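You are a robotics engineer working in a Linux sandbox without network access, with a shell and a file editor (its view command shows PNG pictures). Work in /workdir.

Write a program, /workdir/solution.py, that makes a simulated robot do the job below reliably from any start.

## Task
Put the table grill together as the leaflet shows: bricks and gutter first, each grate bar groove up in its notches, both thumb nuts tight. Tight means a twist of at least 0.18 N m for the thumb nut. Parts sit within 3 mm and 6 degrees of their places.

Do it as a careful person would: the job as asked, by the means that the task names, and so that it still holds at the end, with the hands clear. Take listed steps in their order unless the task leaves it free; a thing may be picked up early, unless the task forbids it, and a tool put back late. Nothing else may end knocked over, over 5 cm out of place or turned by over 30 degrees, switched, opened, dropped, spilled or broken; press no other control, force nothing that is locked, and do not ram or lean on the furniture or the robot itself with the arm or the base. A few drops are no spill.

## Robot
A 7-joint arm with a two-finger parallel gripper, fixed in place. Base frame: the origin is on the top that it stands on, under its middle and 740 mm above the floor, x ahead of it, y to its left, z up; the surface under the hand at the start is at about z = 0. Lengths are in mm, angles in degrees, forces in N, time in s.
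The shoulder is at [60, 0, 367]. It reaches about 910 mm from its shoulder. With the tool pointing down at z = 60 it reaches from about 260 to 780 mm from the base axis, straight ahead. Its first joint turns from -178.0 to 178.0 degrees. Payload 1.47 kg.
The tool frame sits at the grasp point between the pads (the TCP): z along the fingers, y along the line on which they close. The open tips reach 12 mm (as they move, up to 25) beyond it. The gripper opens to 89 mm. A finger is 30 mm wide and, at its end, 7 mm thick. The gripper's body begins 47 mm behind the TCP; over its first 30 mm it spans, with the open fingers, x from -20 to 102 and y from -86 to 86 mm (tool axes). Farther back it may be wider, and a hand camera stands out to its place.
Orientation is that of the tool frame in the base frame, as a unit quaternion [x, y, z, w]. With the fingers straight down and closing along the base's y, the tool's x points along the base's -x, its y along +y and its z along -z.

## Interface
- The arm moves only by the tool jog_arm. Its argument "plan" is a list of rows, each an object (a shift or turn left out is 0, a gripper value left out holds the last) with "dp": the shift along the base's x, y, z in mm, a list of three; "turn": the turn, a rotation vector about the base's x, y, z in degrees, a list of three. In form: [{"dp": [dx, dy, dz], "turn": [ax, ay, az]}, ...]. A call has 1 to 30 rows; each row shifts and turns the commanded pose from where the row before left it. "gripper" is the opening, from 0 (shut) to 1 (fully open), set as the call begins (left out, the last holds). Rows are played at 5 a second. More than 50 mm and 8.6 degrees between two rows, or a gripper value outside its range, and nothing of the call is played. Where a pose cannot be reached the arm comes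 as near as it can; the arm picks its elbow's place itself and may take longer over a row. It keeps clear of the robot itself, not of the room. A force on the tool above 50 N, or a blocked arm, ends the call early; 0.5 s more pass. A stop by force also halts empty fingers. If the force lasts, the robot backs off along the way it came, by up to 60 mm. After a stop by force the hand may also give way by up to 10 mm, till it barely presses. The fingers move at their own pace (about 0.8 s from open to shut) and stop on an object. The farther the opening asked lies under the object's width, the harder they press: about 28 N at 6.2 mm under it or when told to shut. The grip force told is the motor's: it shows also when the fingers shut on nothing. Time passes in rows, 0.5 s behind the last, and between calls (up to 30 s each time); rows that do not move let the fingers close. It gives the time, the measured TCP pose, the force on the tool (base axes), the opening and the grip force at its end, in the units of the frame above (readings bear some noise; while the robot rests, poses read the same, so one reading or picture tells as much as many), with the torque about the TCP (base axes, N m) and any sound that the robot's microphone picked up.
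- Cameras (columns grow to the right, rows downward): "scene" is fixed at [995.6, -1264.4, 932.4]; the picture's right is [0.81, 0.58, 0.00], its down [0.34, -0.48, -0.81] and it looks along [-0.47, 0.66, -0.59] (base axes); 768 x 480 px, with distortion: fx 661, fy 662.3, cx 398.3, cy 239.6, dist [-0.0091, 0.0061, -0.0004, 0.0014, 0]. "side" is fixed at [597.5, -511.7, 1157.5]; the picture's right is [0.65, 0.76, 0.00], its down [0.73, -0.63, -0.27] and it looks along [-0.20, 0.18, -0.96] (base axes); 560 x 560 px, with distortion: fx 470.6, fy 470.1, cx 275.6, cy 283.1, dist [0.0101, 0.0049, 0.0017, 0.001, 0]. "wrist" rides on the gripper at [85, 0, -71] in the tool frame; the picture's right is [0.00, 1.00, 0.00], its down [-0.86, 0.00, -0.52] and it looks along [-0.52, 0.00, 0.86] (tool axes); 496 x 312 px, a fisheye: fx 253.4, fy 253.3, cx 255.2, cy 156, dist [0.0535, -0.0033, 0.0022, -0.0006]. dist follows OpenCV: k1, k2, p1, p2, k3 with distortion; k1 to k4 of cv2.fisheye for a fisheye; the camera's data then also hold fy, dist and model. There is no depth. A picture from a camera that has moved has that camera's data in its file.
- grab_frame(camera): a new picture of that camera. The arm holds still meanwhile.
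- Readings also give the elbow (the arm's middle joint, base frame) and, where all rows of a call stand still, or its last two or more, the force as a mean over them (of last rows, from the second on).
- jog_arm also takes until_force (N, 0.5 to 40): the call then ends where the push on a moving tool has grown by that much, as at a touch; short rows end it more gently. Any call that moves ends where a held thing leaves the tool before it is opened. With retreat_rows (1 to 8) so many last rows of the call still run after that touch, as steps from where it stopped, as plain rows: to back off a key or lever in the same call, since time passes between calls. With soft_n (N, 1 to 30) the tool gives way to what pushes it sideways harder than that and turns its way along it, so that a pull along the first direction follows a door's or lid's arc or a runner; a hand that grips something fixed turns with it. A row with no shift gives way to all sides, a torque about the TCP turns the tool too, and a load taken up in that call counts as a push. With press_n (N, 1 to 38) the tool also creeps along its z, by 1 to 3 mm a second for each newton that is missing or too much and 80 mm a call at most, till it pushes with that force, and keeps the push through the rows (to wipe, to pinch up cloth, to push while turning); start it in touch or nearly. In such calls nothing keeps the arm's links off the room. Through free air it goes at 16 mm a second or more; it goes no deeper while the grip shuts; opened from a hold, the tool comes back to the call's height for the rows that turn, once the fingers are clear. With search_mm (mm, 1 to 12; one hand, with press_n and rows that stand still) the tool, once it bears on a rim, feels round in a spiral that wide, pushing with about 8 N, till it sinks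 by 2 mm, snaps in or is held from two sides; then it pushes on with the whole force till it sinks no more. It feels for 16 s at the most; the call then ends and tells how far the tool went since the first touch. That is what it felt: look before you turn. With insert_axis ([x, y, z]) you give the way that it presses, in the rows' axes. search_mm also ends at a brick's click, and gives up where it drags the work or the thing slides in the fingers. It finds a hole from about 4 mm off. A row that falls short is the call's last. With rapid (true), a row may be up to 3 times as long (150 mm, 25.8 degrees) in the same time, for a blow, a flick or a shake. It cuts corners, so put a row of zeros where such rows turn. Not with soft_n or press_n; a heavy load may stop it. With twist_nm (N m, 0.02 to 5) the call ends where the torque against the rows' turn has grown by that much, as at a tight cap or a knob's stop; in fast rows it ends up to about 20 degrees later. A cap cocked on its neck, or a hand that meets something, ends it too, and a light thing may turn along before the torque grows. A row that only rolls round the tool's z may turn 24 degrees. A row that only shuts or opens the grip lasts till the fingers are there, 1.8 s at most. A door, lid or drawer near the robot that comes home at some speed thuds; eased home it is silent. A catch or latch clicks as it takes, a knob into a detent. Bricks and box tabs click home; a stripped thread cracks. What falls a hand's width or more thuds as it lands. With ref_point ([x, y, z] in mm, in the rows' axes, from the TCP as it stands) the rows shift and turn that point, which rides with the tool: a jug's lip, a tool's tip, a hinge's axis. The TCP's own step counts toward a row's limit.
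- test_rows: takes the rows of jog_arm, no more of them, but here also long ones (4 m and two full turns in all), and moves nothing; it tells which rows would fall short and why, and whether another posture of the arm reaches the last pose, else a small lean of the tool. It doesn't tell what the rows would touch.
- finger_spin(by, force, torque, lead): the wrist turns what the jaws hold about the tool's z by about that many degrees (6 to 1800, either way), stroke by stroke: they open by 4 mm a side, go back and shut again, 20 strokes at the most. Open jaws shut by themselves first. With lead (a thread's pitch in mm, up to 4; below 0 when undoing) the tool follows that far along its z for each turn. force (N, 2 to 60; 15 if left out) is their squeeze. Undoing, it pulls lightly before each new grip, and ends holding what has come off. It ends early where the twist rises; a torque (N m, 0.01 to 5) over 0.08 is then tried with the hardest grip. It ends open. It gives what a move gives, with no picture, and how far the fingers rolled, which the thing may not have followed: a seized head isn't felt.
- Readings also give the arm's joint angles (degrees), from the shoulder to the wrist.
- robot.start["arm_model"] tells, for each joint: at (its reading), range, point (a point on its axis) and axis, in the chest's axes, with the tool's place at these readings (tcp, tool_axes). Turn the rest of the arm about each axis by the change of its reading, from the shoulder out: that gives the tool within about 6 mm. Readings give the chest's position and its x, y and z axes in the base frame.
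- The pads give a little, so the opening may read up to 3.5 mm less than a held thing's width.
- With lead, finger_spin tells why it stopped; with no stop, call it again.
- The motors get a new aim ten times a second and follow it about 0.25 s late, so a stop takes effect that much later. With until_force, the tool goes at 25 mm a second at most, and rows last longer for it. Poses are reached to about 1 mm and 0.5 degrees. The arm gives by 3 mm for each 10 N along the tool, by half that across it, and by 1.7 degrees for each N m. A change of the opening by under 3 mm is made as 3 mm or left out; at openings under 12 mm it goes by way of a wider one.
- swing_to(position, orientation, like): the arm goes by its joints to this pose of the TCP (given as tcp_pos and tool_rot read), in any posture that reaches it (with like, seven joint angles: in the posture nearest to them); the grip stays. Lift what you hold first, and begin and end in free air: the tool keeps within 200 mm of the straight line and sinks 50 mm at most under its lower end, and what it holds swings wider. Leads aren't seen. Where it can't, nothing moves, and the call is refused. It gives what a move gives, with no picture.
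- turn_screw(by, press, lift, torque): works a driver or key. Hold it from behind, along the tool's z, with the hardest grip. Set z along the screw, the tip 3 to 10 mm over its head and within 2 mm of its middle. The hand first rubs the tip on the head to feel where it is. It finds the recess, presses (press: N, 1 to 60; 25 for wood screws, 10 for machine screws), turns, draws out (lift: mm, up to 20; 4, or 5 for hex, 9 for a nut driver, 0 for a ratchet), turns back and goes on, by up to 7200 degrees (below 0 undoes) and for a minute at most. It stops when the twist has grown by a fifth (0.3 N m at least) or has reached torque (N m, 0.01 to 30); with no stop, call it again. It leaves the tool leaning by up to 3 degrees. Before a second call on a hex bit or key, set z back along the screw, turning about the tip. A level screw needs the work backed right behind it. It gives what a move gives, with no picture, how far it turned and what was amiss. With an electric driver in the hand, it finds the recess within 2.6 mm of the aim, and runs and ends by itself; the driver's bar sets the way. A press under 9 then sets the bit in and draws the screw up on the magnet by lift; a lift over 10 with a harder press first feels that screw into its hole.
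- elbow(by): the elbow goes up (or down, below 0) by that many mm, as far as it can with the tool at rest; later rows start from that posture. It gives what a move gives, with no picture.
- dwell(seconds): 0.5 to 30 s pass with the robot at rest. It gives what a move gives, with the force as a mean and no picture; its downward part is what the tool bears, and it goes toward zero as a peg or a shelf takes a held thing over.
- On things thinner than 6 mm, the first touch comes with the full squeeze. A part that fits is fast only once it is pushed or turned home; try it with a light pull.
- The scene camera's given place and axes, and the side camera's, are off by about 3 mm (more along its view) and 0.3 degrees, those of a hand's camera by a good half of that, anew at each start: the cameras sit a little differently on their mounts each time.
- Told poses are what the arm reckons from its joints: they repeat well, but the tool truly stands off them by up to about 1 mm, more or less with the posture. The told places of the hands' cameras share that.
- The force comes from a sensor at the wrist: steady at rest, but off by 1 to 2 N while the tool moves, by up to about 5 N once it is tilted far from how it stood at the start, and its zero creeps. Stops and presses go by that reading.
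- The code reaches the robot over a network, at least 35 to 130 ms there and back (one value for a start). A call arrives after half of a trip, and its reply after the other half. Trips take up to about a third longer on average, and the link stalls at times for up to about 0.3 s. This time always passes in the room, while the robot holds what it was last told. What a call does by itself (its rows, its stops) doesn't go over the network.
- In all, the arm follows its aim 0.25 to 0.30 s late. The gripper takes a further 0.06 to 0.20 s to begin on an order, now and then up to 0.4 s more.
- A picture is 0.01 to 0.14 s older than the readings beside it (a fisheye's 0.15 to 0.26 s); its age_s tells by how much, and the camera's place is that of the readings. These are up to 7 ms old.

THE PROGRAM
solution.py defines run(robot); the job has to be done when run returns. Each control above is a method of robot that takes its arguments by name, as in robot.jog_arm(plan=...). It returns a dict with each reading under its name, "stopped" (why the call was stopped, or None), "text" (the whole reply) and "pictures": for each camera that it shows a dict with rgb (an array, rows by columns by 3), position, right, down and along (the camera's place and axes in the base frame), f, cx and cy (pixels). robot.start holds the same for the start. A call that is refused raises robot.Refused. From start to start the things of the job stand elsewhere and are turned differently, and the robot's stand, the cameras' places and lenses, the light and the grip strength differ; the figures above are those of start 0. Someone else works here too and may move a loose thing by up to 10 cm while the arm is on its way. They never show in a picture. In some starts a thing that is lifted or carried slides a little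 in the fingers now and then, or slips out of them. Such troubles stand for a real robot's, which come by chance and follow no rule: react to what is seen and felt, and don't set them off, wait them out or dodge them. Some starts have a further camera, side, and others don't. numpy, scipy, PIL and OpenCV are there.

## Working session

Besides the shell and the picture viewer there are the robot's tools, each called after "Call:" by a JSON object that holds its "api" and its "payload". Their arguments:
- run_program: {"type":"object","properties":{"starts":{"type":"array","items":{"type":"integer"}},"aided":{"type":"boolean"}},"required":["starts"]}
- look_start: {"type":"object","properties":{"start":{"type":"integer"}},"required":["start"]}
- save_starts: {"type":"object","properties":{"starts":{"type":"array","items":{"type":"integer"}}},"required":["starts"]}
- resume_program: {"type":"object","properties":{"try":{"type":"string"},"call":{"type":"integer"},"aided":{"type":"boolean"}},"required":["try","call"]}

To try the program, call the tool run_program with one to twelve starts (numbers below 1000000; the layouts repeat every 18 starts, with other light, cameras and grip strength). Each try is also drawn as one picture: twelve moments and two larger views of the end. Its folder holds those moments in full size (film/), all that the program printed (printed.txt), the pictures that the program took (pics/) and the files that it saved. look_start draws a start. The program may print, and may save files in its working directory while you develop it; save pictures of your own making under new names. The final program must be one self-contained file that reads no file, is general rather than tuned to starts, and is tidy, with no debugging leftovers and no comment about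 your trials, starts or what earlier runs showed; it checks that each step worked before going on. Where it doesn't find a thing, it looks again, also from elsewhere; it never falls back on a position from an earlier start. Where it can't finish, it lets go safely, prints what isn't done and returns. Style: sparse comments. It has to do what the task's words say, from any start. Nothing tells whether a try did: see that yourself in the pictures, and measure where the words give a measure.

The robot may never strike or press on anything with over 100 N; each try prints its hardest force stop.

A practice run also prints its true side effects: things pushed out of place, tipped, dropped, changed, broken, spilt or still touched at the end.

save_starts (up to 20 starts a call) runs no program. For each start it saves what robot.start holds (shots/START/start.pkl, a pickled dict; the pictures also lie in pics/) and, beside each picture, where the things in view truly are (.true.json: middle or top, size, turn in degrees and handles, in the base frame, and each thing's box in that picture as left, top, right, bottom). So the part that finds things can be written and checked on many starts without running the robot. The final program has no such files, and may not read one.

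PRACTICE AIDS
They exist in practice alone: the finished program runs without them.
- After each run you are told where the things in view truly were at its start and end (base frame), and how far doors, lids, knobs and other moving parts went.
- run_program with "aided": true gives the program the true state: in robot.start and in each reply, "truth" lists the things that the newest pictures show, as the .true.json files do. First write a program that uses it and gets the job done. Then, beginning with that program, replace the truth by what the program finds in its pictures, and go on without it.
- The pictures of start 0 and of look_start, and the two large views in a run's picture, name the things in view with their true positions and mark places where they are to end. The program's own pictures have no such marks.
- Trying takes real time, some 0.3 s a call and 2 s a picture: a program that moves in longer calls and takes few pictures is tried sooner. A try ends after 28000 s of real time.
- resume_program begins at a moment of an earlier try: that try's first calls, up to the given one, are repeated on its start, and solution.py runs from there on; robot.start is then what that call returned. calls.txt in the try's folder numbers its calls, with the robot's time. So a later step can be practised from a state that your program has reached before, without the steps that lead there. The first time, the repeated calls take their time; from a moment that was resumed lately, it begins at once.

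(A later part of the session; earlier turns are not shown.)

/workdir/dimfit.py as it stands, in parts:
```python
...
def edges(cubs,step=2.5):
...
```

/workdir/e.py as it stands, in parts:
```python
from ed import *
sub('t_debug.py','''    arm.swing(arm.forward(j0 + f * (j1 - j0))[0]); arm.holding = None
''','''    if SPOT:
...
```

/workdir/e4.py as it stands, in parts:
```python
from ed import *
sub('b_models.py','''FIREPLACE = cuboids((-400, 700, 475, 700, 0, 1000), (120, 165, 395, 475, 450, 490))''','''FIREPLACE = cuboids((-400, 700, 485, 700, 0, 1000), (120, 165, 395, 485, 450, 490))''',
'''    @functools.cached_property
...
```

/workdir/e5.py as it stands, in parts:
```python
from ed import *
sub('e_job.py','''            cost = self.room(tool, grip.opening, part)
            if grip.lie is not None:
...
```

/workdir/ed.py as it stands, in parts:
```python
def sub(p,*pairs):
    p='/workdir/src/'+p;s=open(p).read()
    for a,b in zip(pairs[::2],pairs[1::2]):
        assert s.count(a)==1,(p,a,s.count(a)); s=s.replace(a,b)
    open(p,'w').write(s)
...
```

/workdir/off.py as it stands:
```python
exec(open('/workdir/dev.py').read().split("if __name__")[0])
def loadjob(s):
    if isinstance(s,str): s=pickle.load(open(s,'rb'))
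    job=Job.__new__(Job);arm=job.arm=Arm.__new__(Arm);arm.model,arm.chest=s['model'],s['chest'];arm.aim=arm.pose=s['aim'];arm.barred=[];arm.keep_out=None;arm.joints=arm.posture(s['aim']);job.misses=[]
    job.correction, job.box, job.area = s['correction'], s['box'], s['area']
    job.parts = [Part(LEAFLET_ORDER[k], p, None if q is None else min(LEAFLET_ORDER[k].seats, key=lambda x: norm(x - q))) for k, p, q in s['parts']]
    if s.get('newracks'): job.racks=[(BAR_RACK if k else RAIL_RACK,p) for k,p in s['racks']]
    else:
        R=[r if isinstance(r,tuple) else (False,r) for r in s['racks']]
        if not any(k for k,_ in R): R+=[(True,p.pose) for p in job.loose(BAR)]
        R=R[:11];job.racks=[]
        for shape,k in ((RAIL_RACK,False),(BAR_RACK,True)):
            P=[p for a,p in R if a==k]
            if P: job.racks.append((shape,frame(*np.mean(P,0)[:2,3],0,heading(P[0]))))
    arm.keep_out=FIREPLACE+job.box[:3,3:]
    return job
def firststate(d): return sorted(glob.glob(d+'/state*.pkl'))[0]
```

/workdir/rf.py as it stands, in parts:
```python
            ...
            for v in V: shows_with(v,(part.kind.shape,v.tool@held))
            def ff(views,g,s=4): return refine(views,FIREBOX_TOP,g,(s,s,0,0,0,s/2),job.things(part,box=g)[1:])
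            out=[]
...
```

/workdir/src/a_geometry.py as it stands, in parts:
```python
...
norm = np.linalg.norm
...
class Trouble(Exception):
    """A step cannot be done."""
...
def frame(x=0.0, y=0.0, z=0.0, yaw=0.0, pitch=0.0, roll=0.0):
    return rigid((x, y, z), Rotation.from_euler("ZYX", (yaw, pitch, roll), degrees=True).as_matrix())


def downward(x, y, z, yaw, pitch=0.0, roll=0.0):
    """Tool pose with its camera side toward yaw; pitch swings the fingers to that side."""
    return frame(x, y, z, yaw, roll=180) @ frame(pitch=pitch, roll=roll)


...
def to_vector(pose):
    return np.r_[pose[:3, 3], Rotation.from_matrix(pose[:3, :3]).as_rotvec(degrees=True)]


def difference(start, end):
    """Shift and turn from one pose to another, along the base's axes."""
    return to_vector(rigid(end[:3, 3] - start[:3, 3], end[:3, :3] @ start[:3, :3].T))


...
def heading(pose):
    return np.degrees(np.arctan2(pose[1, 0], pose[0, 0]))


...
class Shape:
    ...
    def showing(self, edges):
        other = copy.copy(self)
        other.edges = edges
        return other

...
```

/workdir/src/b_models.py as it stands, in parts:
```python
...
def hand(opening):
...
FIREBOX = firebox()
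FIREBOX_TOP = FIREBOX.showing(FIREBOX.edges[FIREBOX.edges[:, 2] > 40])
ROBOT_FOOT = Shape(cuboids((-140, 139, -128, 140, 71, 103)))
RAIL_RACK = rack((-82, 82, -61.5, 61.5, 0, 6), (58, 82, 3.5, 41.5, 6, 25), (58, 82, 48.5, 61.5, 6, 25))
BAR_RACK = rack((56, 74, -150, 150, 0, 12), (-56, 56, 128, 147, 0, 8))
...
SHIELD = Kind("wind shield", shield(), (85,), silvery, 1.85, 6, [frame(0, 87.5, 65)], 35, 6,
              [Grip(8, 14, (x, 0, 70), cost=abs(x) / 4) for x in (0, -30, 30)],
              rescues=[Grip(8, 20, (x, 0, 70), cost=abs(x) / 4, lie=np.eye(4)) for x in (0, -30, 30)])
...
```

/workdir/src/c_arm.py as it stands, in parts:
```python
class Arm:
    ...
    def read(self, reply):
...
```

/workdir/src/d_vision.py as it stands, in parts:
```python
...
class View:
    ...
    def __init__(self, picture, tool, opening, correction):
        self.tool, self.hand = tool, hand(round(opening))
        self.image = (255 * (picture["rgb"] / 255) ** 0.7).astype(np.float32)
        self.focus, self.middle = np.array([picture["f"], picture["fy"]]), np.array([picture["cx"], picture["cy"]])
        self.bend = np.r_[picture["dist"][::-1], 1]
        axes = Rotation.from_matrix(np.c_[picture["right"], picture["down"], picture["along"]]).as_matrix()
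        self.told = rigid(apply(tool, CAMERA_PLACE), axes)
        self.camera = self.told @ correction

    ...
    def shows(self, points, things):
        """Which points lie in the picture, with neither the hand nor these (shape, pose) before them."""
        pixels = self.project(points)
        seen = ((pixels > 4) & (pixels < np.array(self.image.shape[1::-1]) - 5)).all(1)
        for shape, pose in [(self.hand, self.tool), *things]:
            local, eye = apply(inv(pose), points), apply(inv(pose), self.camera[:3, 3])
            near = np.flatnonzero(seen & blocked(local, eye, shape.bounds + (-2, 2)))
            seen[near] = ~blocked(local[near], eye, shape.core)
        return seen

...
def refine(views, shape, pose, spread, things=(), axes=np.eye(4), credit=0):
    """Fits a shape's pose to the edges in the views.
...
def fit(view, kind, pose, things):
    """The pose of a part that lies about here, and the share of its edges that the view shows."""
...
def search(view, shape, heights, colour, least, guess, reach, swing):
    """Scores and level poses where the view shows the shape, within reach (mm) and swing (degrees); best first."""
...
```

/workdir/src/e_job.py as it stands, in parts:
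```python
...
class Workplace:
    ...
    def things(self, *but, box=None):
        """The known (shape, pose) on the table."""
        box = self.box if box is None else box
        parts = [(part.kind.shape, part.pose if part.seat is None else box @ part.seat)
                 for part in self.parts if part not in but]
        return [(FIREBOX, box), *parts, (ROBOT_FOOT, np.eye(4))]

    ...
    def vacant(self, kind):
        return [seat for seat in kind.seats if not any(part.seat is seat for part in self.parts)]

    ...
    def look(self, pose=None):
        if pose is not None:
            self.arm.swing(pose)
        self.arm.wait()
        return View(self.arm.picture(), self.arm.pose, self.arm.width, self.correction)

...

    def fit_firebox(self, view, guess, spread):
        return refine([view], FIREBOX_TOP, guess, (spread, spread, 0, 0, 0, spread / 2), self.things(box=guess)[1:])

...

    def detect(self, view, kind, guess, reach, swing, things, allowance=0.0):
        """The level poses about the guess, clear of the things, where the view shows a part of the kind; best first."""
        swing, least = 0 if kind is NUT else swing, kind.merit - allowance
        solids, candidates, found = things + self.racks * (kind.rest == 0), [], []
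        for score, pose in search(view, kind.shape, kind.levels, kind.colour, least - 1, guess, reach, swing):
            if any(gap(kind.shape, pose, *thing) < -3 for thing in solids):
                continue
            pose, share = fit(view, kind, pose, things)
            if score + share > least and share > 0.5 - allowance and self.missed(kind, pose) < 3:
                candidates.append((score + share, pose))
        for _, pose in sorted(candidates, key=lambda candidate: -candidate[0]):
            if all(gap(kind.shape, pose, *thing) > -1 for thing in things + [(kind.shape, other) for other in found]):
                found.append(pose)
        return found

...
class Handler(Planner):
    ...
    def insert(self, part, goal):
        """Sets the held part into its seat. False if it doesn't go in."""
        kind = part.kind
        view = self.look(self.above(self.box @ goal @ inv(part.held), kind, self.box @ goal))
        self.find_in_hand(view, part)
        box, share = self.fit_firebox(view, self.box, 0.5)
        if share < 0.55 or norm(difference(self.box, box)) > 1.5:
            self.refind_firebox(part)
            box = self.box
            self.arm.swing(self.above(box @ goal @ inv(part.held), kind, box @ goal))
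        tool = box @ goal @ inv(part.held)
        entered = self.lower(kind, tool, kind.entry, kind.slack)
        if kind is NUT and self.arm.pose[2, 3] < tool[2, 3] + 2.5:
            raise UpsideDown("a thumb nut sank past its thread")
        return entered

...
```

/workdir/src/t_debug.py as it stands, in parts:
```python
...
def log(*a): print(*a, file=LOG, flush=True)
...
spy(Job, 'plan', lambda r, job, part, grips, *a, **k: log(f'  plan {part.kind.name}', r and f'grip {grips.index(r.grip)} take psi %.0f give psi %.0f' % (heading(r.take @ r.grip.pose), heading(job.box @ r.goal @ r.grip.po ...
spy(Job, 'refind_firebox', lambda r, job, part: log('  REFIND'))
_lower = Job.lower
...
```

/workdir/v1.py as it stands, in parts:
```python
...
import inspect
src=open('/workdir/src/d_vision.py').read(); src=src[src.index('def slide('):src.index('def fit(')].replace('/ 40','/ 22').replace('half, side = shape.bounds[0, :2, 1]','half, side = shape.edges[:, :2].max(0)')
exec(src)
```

View /workdir/v/a.png

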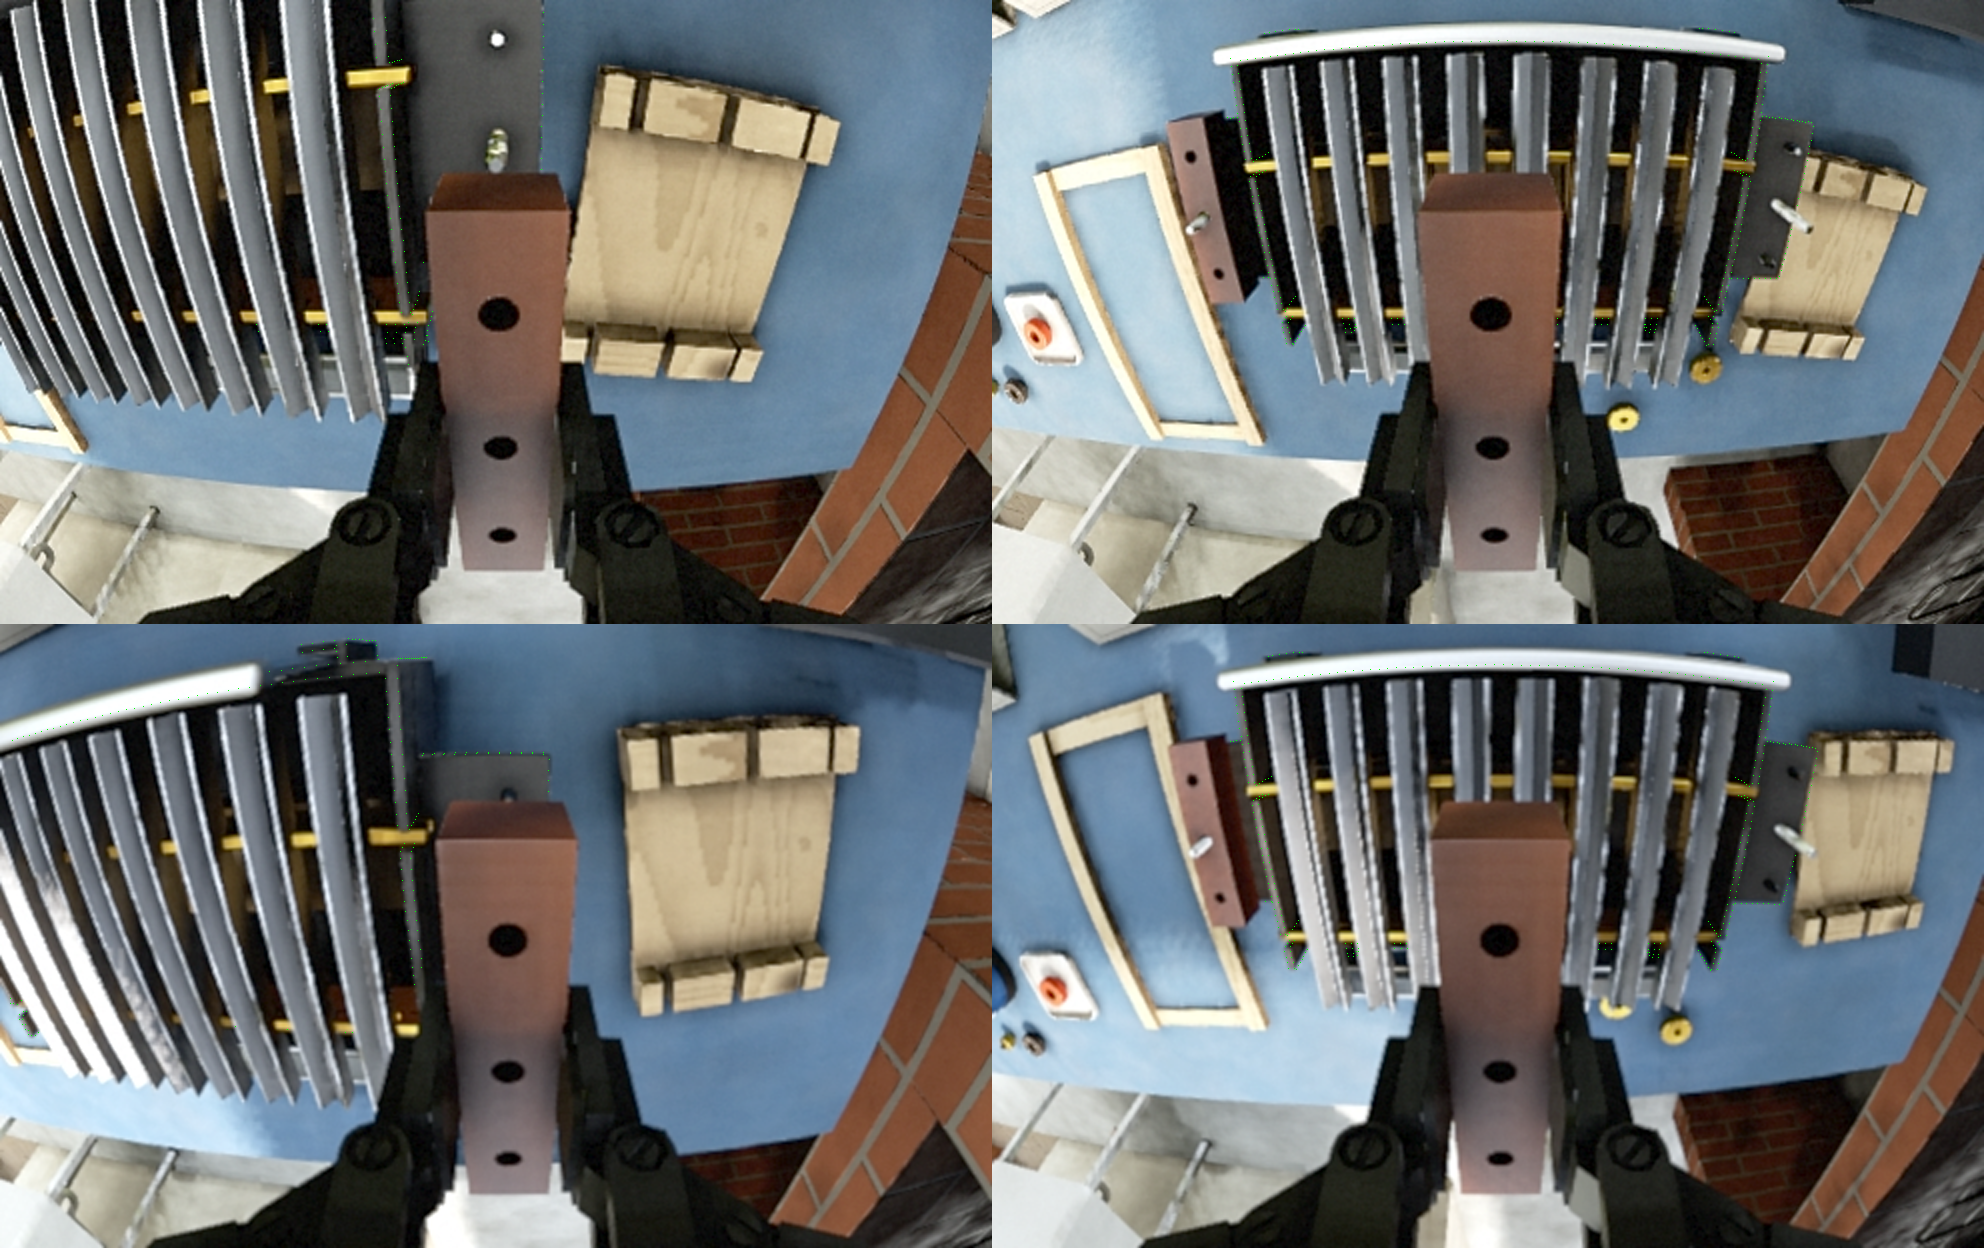

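```bash
cd /workdir; sed -e "s/def ff(views,g,s=4): return refine(views,FIREBOX_TOP,/def ff(views,g,s=4): return refine(views,SHP,/" -e "s/^            out=\[\]/            if job.vacant(SHIELD): continue\n            SHP=FIREBOX_TOP.showing(FIREBOX_TOP.edges[np.abs(FIREBOX_TOP.edges[:,0])>122]); p,s=ff(V[:1],box0,0.5); e=to_vector(inv(box0)@p); out=[f'INS {s:.2f}({e[0]:.1f},{e[1]:.1f},{e[5]:.1f}) |']/" rf.py > rf3.py; python rf3.py
```

```text
045_start60 handle 2 INS 0.44(0.2,-0.1,0.0) | 0.62(0.0,-0.1,0.2) 0.55(0.0,0.9,-0.0) 0.63(0.0,-0.2,0.2) 0.27(-0.0,6.3,0.2) 0.60(0.0,0.1,0.1) 0.47(3.8,0.1,0.2)
045_start67 handle 2 INS 0.75(-0.9,-0.2,-0.0) | 0.70(-0.2,-0.1,0.0) 0.70(-0.1,-0.1,-0.0) 0.70(-0.1,-0.1,-0.0) 0.37(-0.2,6.2,-0.4) 0.71(-0.2,-0.0,0.0) 0.57(2.8,0.4,-0.1)
046_start71 handle 2 INS 0.23(0.1,0.1,-0.1) | 0.73(0.1,-0.1,-0.1) 0.54(0.1,0.8,-0.2) 0.53(0.1,0.8,-0.2) 0.34(0.1,7.1,-0.1) 0.70(0.1,-0.1,-0.1) 0.55(3.7,0.0,-0.1)
046_start78 handle 2 INS 0.57(0.2,-0.1,0.0) | 0.72(0.0,0.0,0.0) 0.74(0.0,0.0,0.0) 0.74(0.0,0.0,0.0) 0.32(0.0,6.5,0.1) 0.72(0.0,0.1,0.0) 0.56(3.5,0.2,-0.0)
048_start82 thumb  2 INS 0.77(-0.3,0.2,-0.0) | 0.74(-0.3,0.7,0.1) 0.14(15.0,-0.5,-0.2) 0.14(15.0,-0.5,-0.2) 0.22(-0.2,7.0,-0.1) 0.76(-0.3,0.5,0.1) 0.38(3.7,0.6,0.1)
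048_start84 handle 2 INS 0.42(-0.7,-0.0,-0.0) | 0.54(-0.6,-0.2,-0.0) 0.11(14.3,7.7,0.1) 0.11(14.3,7.7,0.1) 0.26(-0.6,4.7,-0.2) 0.53(-0.6,-0.1,-0.1) 0.41(3.3,0.2,-0.2)
048_start85 handle 2 INS 0.76(0.3,0.1,-0.0) | 0.69(0.0,0.1,-0.0) 0.61(0.0,0.1,-0.0) 0.59(0.0,0.1,-0.0) 0.32(-0.1,4.6,0.4) 0.71(0.0,0.1,-0.0) 0.41(2.7,1.2,-0.4)
048_start86 handle 2 INS 0.56(-1.3,-0.2,-0.0) | 0.59(-0.0,0.2,-0.0) 0.56(-0.1,0.7,-0.2) 0.54(-0.1,0.6,-0.2) 0.42(-0.1,4.6,-0.3) 0.60(-0.0,0.1,-0.0) 0.61(0.0,-0.0,0.0)
048_start87 handle 2 INS 0.85(0.2,0.0,-0.1) | 0.82(0.3,0.2,-0.0) 0.74(0.3,0.1,-0.0) 0.74(0.3,0.1,-0.0) 0.22(0.3,5.7,-0.2) 0.82(0.3,0.2,-0.0) 0.81(0.3,0.2,-0.0)
048_start88 handle 2 INS 0.50(-0.3,-0.2,-0.0) | 0.69(-0.1,0.2,0.0) 0.69(-0.1,0.2,0.0) 0.69(-0.1,0.2,0.0) 0.33(-0.1,4.7,-0.0) 0.68(-0.1,0.3,0.0) 0.49(3.6,0.5,0.1)
050_start92 handle 2 INS 0.64(-0.3,0.0,-0.0) | 0.67(-0.4,0.2,0.1) 0.71(-0.4,0.4,0.1) 0.71(-0.4,0.4,0.1) 0.33(-0.4,5.2,0.1) 0.63(-0.4,0.4,0.0) 0.48(3.3,0.2,0.0)
050_start96 handle 2 INS 0.46(0.1,-0.0,0.0) | 0.58(0.2,-0.2,0.0) 0.27(0.2,3.7,0.0) 0.29(0.2,6.3,-0.0) 0.29(0.2,6.3,0.0) 0.62(0.2,-0.3,0.0) 0.59(0.2,-0.2,0.0)
050_start98 handle 2 INS 0.59(-0.4,-0.1,-0.0) | 0.69(-0.4,0.1,0.1) 0.69(-0.4,0.0,0.1) 0.69(-0.4,0.0,0.1) 0.31(-0.4,6.7,-0.0) 0.69(-0.4,-0.0,0.1) 0.42(3.3,0.1,0.1)
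055_start102 handle 3 INS 0.91(-0.1,0.0,-0.1) | 0.80(-0.2,0.5,0.0) 0.22(-0.2,4.2,-0.0) 0.22(-0.2,4.2,-0.0) 0.18(-0.2,5.8,-0.1) 0.84(-0.2,0.5,0.0) 0.46(3.5,0.6,0.1)
055_start102 thumb  3 INS 0.83(0.2,-0.2,-0.0) | 0.78(-0.1,0.0,0.0) 0.29(12.6,6.5,-0.7) 0.29(12.6,6.5,-0.7) 0.39(-0.1,5.1,0.0) 0.80(-0.1,0.0,-0.0) 0.47(3.7,-0.6,-0.2)
055_start103 handle 2 INS 0.83(-0.2,-0.0,-0.0) | 0.71(-0.7,0.7,0.0) 0.39(-0.6,6.7,0.4) 0.21(-25.3,9.4,0.2) 0.32(-0.6,6.7,0.3) 0.72(-0.7,0.5,0.1) 0.53(3.1,0.7,0.0)
055_start105 handle 2 INS 0.83(0.2,0.0,-0.1) | 0.87(0.1,0.4,0.0) 0.24(0.1,7.3,-0.1) 0.24(0.1,7.3,-0.1) 0.23(0.1,7.4,-0.1) 0.85(0.1,0.4,0.0) 0.86(0.1,0.4,0.0)
055_start105 handle 2 INS 0.45(-0.1,-0.1,-0.0) | 0.66(-0.2,-0.1,0.0) 0.27(-0.2,6.3,0.0) 0.27(-0.2,6.3,0.0) 0.29(-0.2,6.6,-0.0) 0.68(-0.2,-0.2,0.0) 0.43(3.6,-0.2,-0.0)
055_start106 handle 2 INS 0.48(-0.6,0.0,-0.1) | 0.69(-0.4,0.1,-0.1) 0.55(-0.4,0.2,-0.1) 0.55(-0.4,0.2,-0.1) 0.33(-0.4,6.4,-0.1) 0.67(-0.4,0.1,-0.1) 0.40(3.5,0.1,-0.0)
055_start109 handle 2 INS 0.61(-0.6,-0.2,-0.0) | 0.62(0.6,0.5,-0.0) 0.62(0.6,0.4,-0.0) 0.62(0.6,0.4,-0.0) 0.37(0.6,5.8,-0.1) 0.59(0.7,0.4,0.0) 0.63(0.7,0.3,0.0)
055_start109 thumb  2 INS 0.72(-0.8,-0.1,-0.1) | 0.64(0.2,0.2,-0.2) 0.21(13.1,-1.9,0.2) 0.21(13.1,-1.9,0.2) 0.28(0.2,6.7,-0.3) 0.70(0.1,0.3,-0.2) 0.32(1.8,0.3,0.1)
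055_start110 handle 2 INS 0.51(-0.1,-0.1,-0.1) | 0.66(0.1,0.3,0.0) 0.63(0.1,0.7,-0.1) 0.63(0.1,0.7,-0.1) 0.31(0.1,7.1,-0.1) 0.65(0.1,0.2,0.0) 0.64(0.1,0.2,0.0)
056_start116 handle 2 INS 0.39(-0.3,-0.0,-0.1) | 0.60(-0.2,1.0,-0.1) 0.39(-0.2,7.1,-0.2) 0.39(-0.2,7.1,-0.2) 0.32(-0.2,7.5,-0.2) 0.60(-0.2,1.1,-0.1) 0.43(3.7,0.7,0.0)
056_start119 handle 2 INS 0.81(0.1,-0.0,-0.0) | 0.76(-0.0,0.4,-0.1) 0.76(0.1,0.4,-0.1) 0.75(0.1,0.4,-0.1) 0.31(0.1,6.0,0.1) 0.75(0.0,0.2,-0.0) 0.45(3.6,1.1,-0.2)
056_start119 thumb  3 INS 0.81(0.2,0.1,-0.0) | 0.84(0.1,0.4,-0.1) 0.12(19.6,3.3,1.4) 0.17(-78.7,5.7,-0.1) 0.31(0.1,6.4,-0.1) 0.77(0.1,0.4,-0.1) 0.52(3.8,0.1,-0.1)
056_start120 handle 2 INS 0.64(-0.3,-0.9,-0.1) | 0.62(-0.1,-0.4,0.0) 0.60(-0.2,-0.5,0.1) 0.60(-0.2,-0.5,0.1) 0.34(-0.2,5.3,0.0) 0.66(-0.1,-0.5,0.0) 0.48(3.3,0.1,-0.1)
056_start121 handle 2 INS 0.74(-0.5,-0.1,-0.0) | 0.79(-0.4,-0.2,0.0) 0.38(-0.4,5.5,-0.1) 0.38(-0.4,5.5,-0.1) 0.42(-0.4,5.3,-0.1) 0.80(-0.4,-0.2,0.0) 0.53(3.1,0.8,-0.2)
056_start121 handle 4 INS 0.81(-0.1,0.0,0.0) | 0.73(-0.1,0.2,0.1) 0.75(-0.2,0.3,0.0) 0.72(-0.2,0.3,0.0) 0.50(-0.1,4.8,0.1) 0.73(-0.1,0.1,0.1) 0.53(3.4,0.3,0.1)
056_start125 handle 2 INS 0.41(-1.0,-0.1,-0.1) | 0.55(-0.7,0.0,-0.1) 0.54(-0.7,0.0,-0.2) 0.54(-0.7,0.0,-0.2) 0.36(-0.7,5.8,-0.4) 0.53(-0.8,-0.8,-0.2) 0.39(2.9,-0.5,-0.4)
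```

```bash
cd /workdir; cat > e57.py <<'E'
from ed import *
sub('b_models.py','''FIREBOX_TOP = FIREBOX.showing(FIREBOX.edges[FIREBOX.edges[:, 2] > 40])
''','''FIREBOX_TOP = FIREBOX.showing(FIREBOX.edges[FIREBOX.edges[:, 2] > 40])
FIREBOX_ENDS = FIREBOX.showing(FIREBOX_TOP.edges[np.abs(FIREBOX_TOP.edges[:, 0]) > 122])
''')
sub('d_vision.py','''        self.tool, self.hand = tool, hand(round(opening))
''','''        self.tool, self.hand, self.carried = tool, hand(round(opening)), []
''','''[(self.hand, self.tool), *things]''','''[(self.hand, self.tool), *self.carried, *things]''')
s=open('src/e_job.py').read()
a=s.index('    def fit_firebox(');b=s.index('    def detect(')
s=s[:a]+'''    def fit_firebox(self, views, guess, spread, part):
        """Fits the firebox to views taken with the part in hand. A seated shield can be taken for the back wall."""
        for view in views:
            view.carried = [(part.kind.shape, view.tool @ part.held)]
        return refine(views, FIREBOX_TOP if self.vacant(SHIELD) else FIREBOX_ENDS, guess,
                      (spread, spread, 0, 0, 0, spread / 2), self.things(part, box=guess)[1:])

    def refind_firebox(self, view, part):
        """Adds views of the whole firebox to this one, in case that it has been moved."""
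        views, guesses = [view], []
        for ahead in (0, 70, -50):
            views.append(self.look(downward(*self.box[:2, 3], 270, heading(self.arm.aim)) @ frame(ahead)))
            guesses += [guess for reach, swing in ((20, 8), (110, 25))
                        for _, guess in search(views[-1], FIREBOX_TOP, (100, 76), dark, 0, self.box, reach, swing)[:1]]
            fits = [self.fit_firebox(views, guess, 4, part) for guess in (self.box, *guesses)]
            pose, share = max(fits, key=lambda fit: fit[1] + 0.1 * (fit is fits[0]))
            if share > 0.5 and norm(difference(self.box, pose)) < 1.5:
                return
        if share < 0.35:
            raise Trouble("the firebox is not where it was")
        self.box = pose

'''+s[b:]
open('src/e_job.py','w').write(s)
sub('e_job.py','''self.fit_firebox(view, self.box, 0.5)''','''self.fit_firebox([view], self.box, 0.5, part)''','''self.refind_firebox(part)''','''self.refind_firebox(view, part)''')
sub('t_debug.py','''lambda r, job, part: log('  REFIND')''','''lambda r, job, view, part: log('  REFIND', to_vector(job.box))''')
E
PYTHONPATH=. python e57.py; grep -n "fit_firebox\|refind_firebox" src/*.py; ./mkf.sh; awk 'length>120' solution.py; grep -n "def showing" -A8 src/a_geometry.py; sed -n 1,124p src/c_arm.py; cat src/f_run.py
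```

```text
src/e_job.py:133:    def fit_firebox(self, views, guess, spread, part):
src/e_job.py:140:    def refind_firebox(self, view, part):
src/e_job.py:147:            fits = [self.fit_firebox(views, guess, 4, part) for guess in (self.box, *guesses)]
src/e_job.py:586:        box, share = self.fit_firebox([view], self.box, 0.5, part)
src/e_job.py:588:            self.refind_firebox(view, part)
src/t_debug.py:53:spy(Job, 'refind_firebox', lambda r, job, view, part: log('  REFIND', to_vector(job.box)))
  1933  12594 100002 solution.py
159:    def showing(self, edges):
160-        other = copy.copy(self)
161-        other.edges = edges
162-        return other
163-
164-    def bottom(self, pose):
165-        return apply(pose, self.skin)[:, 2].min()
166-
167-    @functools.cached_property


class Arm:
    """The robot's motions. `pose` is where the tool is, `aim` where it was sent, `holding` the width it grips."""

    def __init__(self, robot):
        self.robot = robot
        self.model = {key: np.array(value) for key, value in robot.start["arm_model"].items()}
        self.chest = np.array(robot.start["chest position"])
        self.holding = None
        self.barred, self.keep_out = [], None
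        self.read(robot.start)
        self.aim = self.pose

    def read(self, reply):
        self.pose = rigid(reply["tcp_pos"], Rotation.from_quat(reply["tool_rot"]).as_matrix())
        self.width, self.force = reply["gripper_width"], reply["ft_force"]
        self.joints = np.array(reply["joint angles"])
        self.stopped = reply["stopped"] or "out of reach" * ("out of reach" in reply["text"])
        if self.stopped:
            self.aim = self.pose
        if self.holding and ("left the tool" in self.stopped or self.width < self.holding / 2):
            self.holding = None
            raise Lost("a part slipped out of the fingers")

    def forward(self, joints):
        """The tool's pose at these joint angles, and each joint's axis and a point on it."""
        model, chain, axes, points = self.model, frame(*self.chest), [], []
        for axis, point, turn in zip(model["axis"], model["point"], np.radians(joints - model["at"])):
            axes.append(chain[:3, :3] @ axis)
            points.append(apply(chain, point))
            rotation = cv2.Rodrigues(axis * turn)[0]
            chain = chain @ rigid(point - rotation @ point, rotation)
        return chain @ rigid(model["tcp"], model["tool_axes"].T), np.array(axes), np.array(points)

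    def spine(self, joints):
        """Points within the wrist and the forearm."""
        pose, axes, points = self.forward(joints)
        return np.vstack([apply(pose, WRIST), points[4] - np.outer(range(0, 281, 35), axes[4])])

    def is_clear(self, joints):
        return self.keep_out is None or distance(self.spine(joints), self.keep_out).min() > 45

    def posture(self, pose):
        """Joint angles, elbow up and well inside their ranges, that reach the pose; else None."""
        if any(norm(difference(pose, other)) < 20 for other in self.barred):
            return None
        x, y = pose[:2, 3]
        bearing = np.degrees(np.arctan2(y, x - self.model["point"][0, 0]))
        swivel = 48 * ramp(x, 350, 430) * ramp(y, -130, -50)  # keeps the forearm away from the fireplace
        joints = np.array([bearing - swivel, 15, swivel, 115, 0, 50, wrap(bearing - heading(pose))])
        low, high = (self.model["range"] + (2, -2)).T
        low[3] = STRAIGHTEST_ELBOW
        low[6], high[6] = low[6] + swivel / 3, high[6] - swivel / 3  # near its end the robot would swing the elbow out
        weight = np.array([1, 1, 1, 200, 200, 200])
        for _ in range(30):
            reached, axes, points = self.forward(joints)
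            jacobian = np.c_[np.cross(axes, reached[:3, 3] - points), axes].T
            error = difference(reached, pose)
            if np.abs(error).max() < 0.2:
                return joints if self.is_clear(joints) else None
            error[3:] = np.radians(error[3:])
            system = np.vstack([jacobian * weight[:, None], np.diag([5, 5, 60, 5, 15, 5, 5])])
            step = np.degrees(np.linalg.lstsq(system, np.r_[error * weight, np.zeros(7)], rcond=None)[0])
            joints = np.clip(joints + step * min(1, 25 / np.abs(step).max()), low, high)
        return None

    def leg(self, pose, joints):
        """Goes to the pose by the joints. False if the robot finds no way or is stopped."""
        try:
            reply = self.robot.swing_to(position=pose[:3, 3].tolist(), like=joints.tolist(),
                                        orientation=Rotation.from_matrix(pose[:3, :3]).as_quat().tolist())
        except self.robot.Refused:
            return False
        self.aim = pose
        self.read(reply)
        return not self.stopped

    def swing(self, pose):
        """Goes to the pose through free air: around what it has to keep out of, and in short legs if it must."""
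        joints, self.stopped = self.posture(pose), ""
        if joints is None:
            raise Barred("a pose is out of reach")
        way, height = np.linspace(self.joints, joints, 9)[1:-1], min(self.pose[2, 3], pose[2, 3])
        if not all(map(self.is_clear, way)):
            detour = frame(y=-130) @ self.forward(way[3])[0]
            if (between := self.posture(detour)) is not None:
                self.leg(detour, between)
        if self.leg(pose, joints):
            return
        for between in np.linspace(self.joints, joints, 5)[1:-1]:
            tool = self.forward(between)[0]
            if self.stopped or not self.leg(raised(tool, max(0, height + 40 - tool[2, 3])), between):
                break
        if self.stopped or not self.leg(pose, joints):
            self.barred.append(pose)
            raise Barred("the arm found no way to a pose")

    def move(self, pose, step=30.0, **options):
        """Goes straight to the pose. False if the move was stopped short."""
        start, change, self.aim = self.aim, difference(self.aim, pose), pose
        count = int(np.ceil(max(norm(change[:3]) / step, norm(change[3:]) / 6, 1)))
        rows = [{"dp": (change[:3] / count).tolist(), "turn": (change[3:] / count).tolist()}] * count
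        for first in range(0, count, 30):
            self.read(self.robot.jog_arm(plan=rows[first:first + 30], **options))
            if "row's line" in self.stopped:
                done = np.clip(difference(start, self.pose)[:3] @ change[:3] / (change[:3] @ change[:3] + 1e-6), 0, 1)
                self.aim = rigid(start[:3, 3] + done * change[:3], from_vector(done * change)[:3, :3] @ start[:3, :3])
            if self.stopped:
                return False
        return True

    def move_to_height(self, height, step=30.0, **options):
        return self.move(raised(self.aim, height - self.aim[2, 3]), step, **options)

    def wait(self, rows=2, **options):
        self.read(self.robot.jog_arm(plan=[{"dp": [0, 0, 0]}] * rows, **options))

    def grip(self, opening):
        self.holding = None
        self.wait(3, gripper=min(1.0, opening / FULL_OPENING))

    def picture(self):
        return self.robot.grab_frame(camera="wrist")["pictures"]["wrist"]


def run(robot):
    job = Job(robot)
    try:
        job.prepare()
        for kind in LEAFLET_ORDER:
            while job.vacant(kind):
                job.install(kind)
    except (Trouble, robot.Refused) as trouble:
        print(f"Stopped: {trouble}.")
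    job.withdraw()
    undone = [f"{len(job.vacant(kind))} x {kind.name}" for kind in LEAFLET_ORDER if job.vacant(kind)]
    print("Not in place: " + ", ".join(undone) if undone else "The grill is put together.")
```

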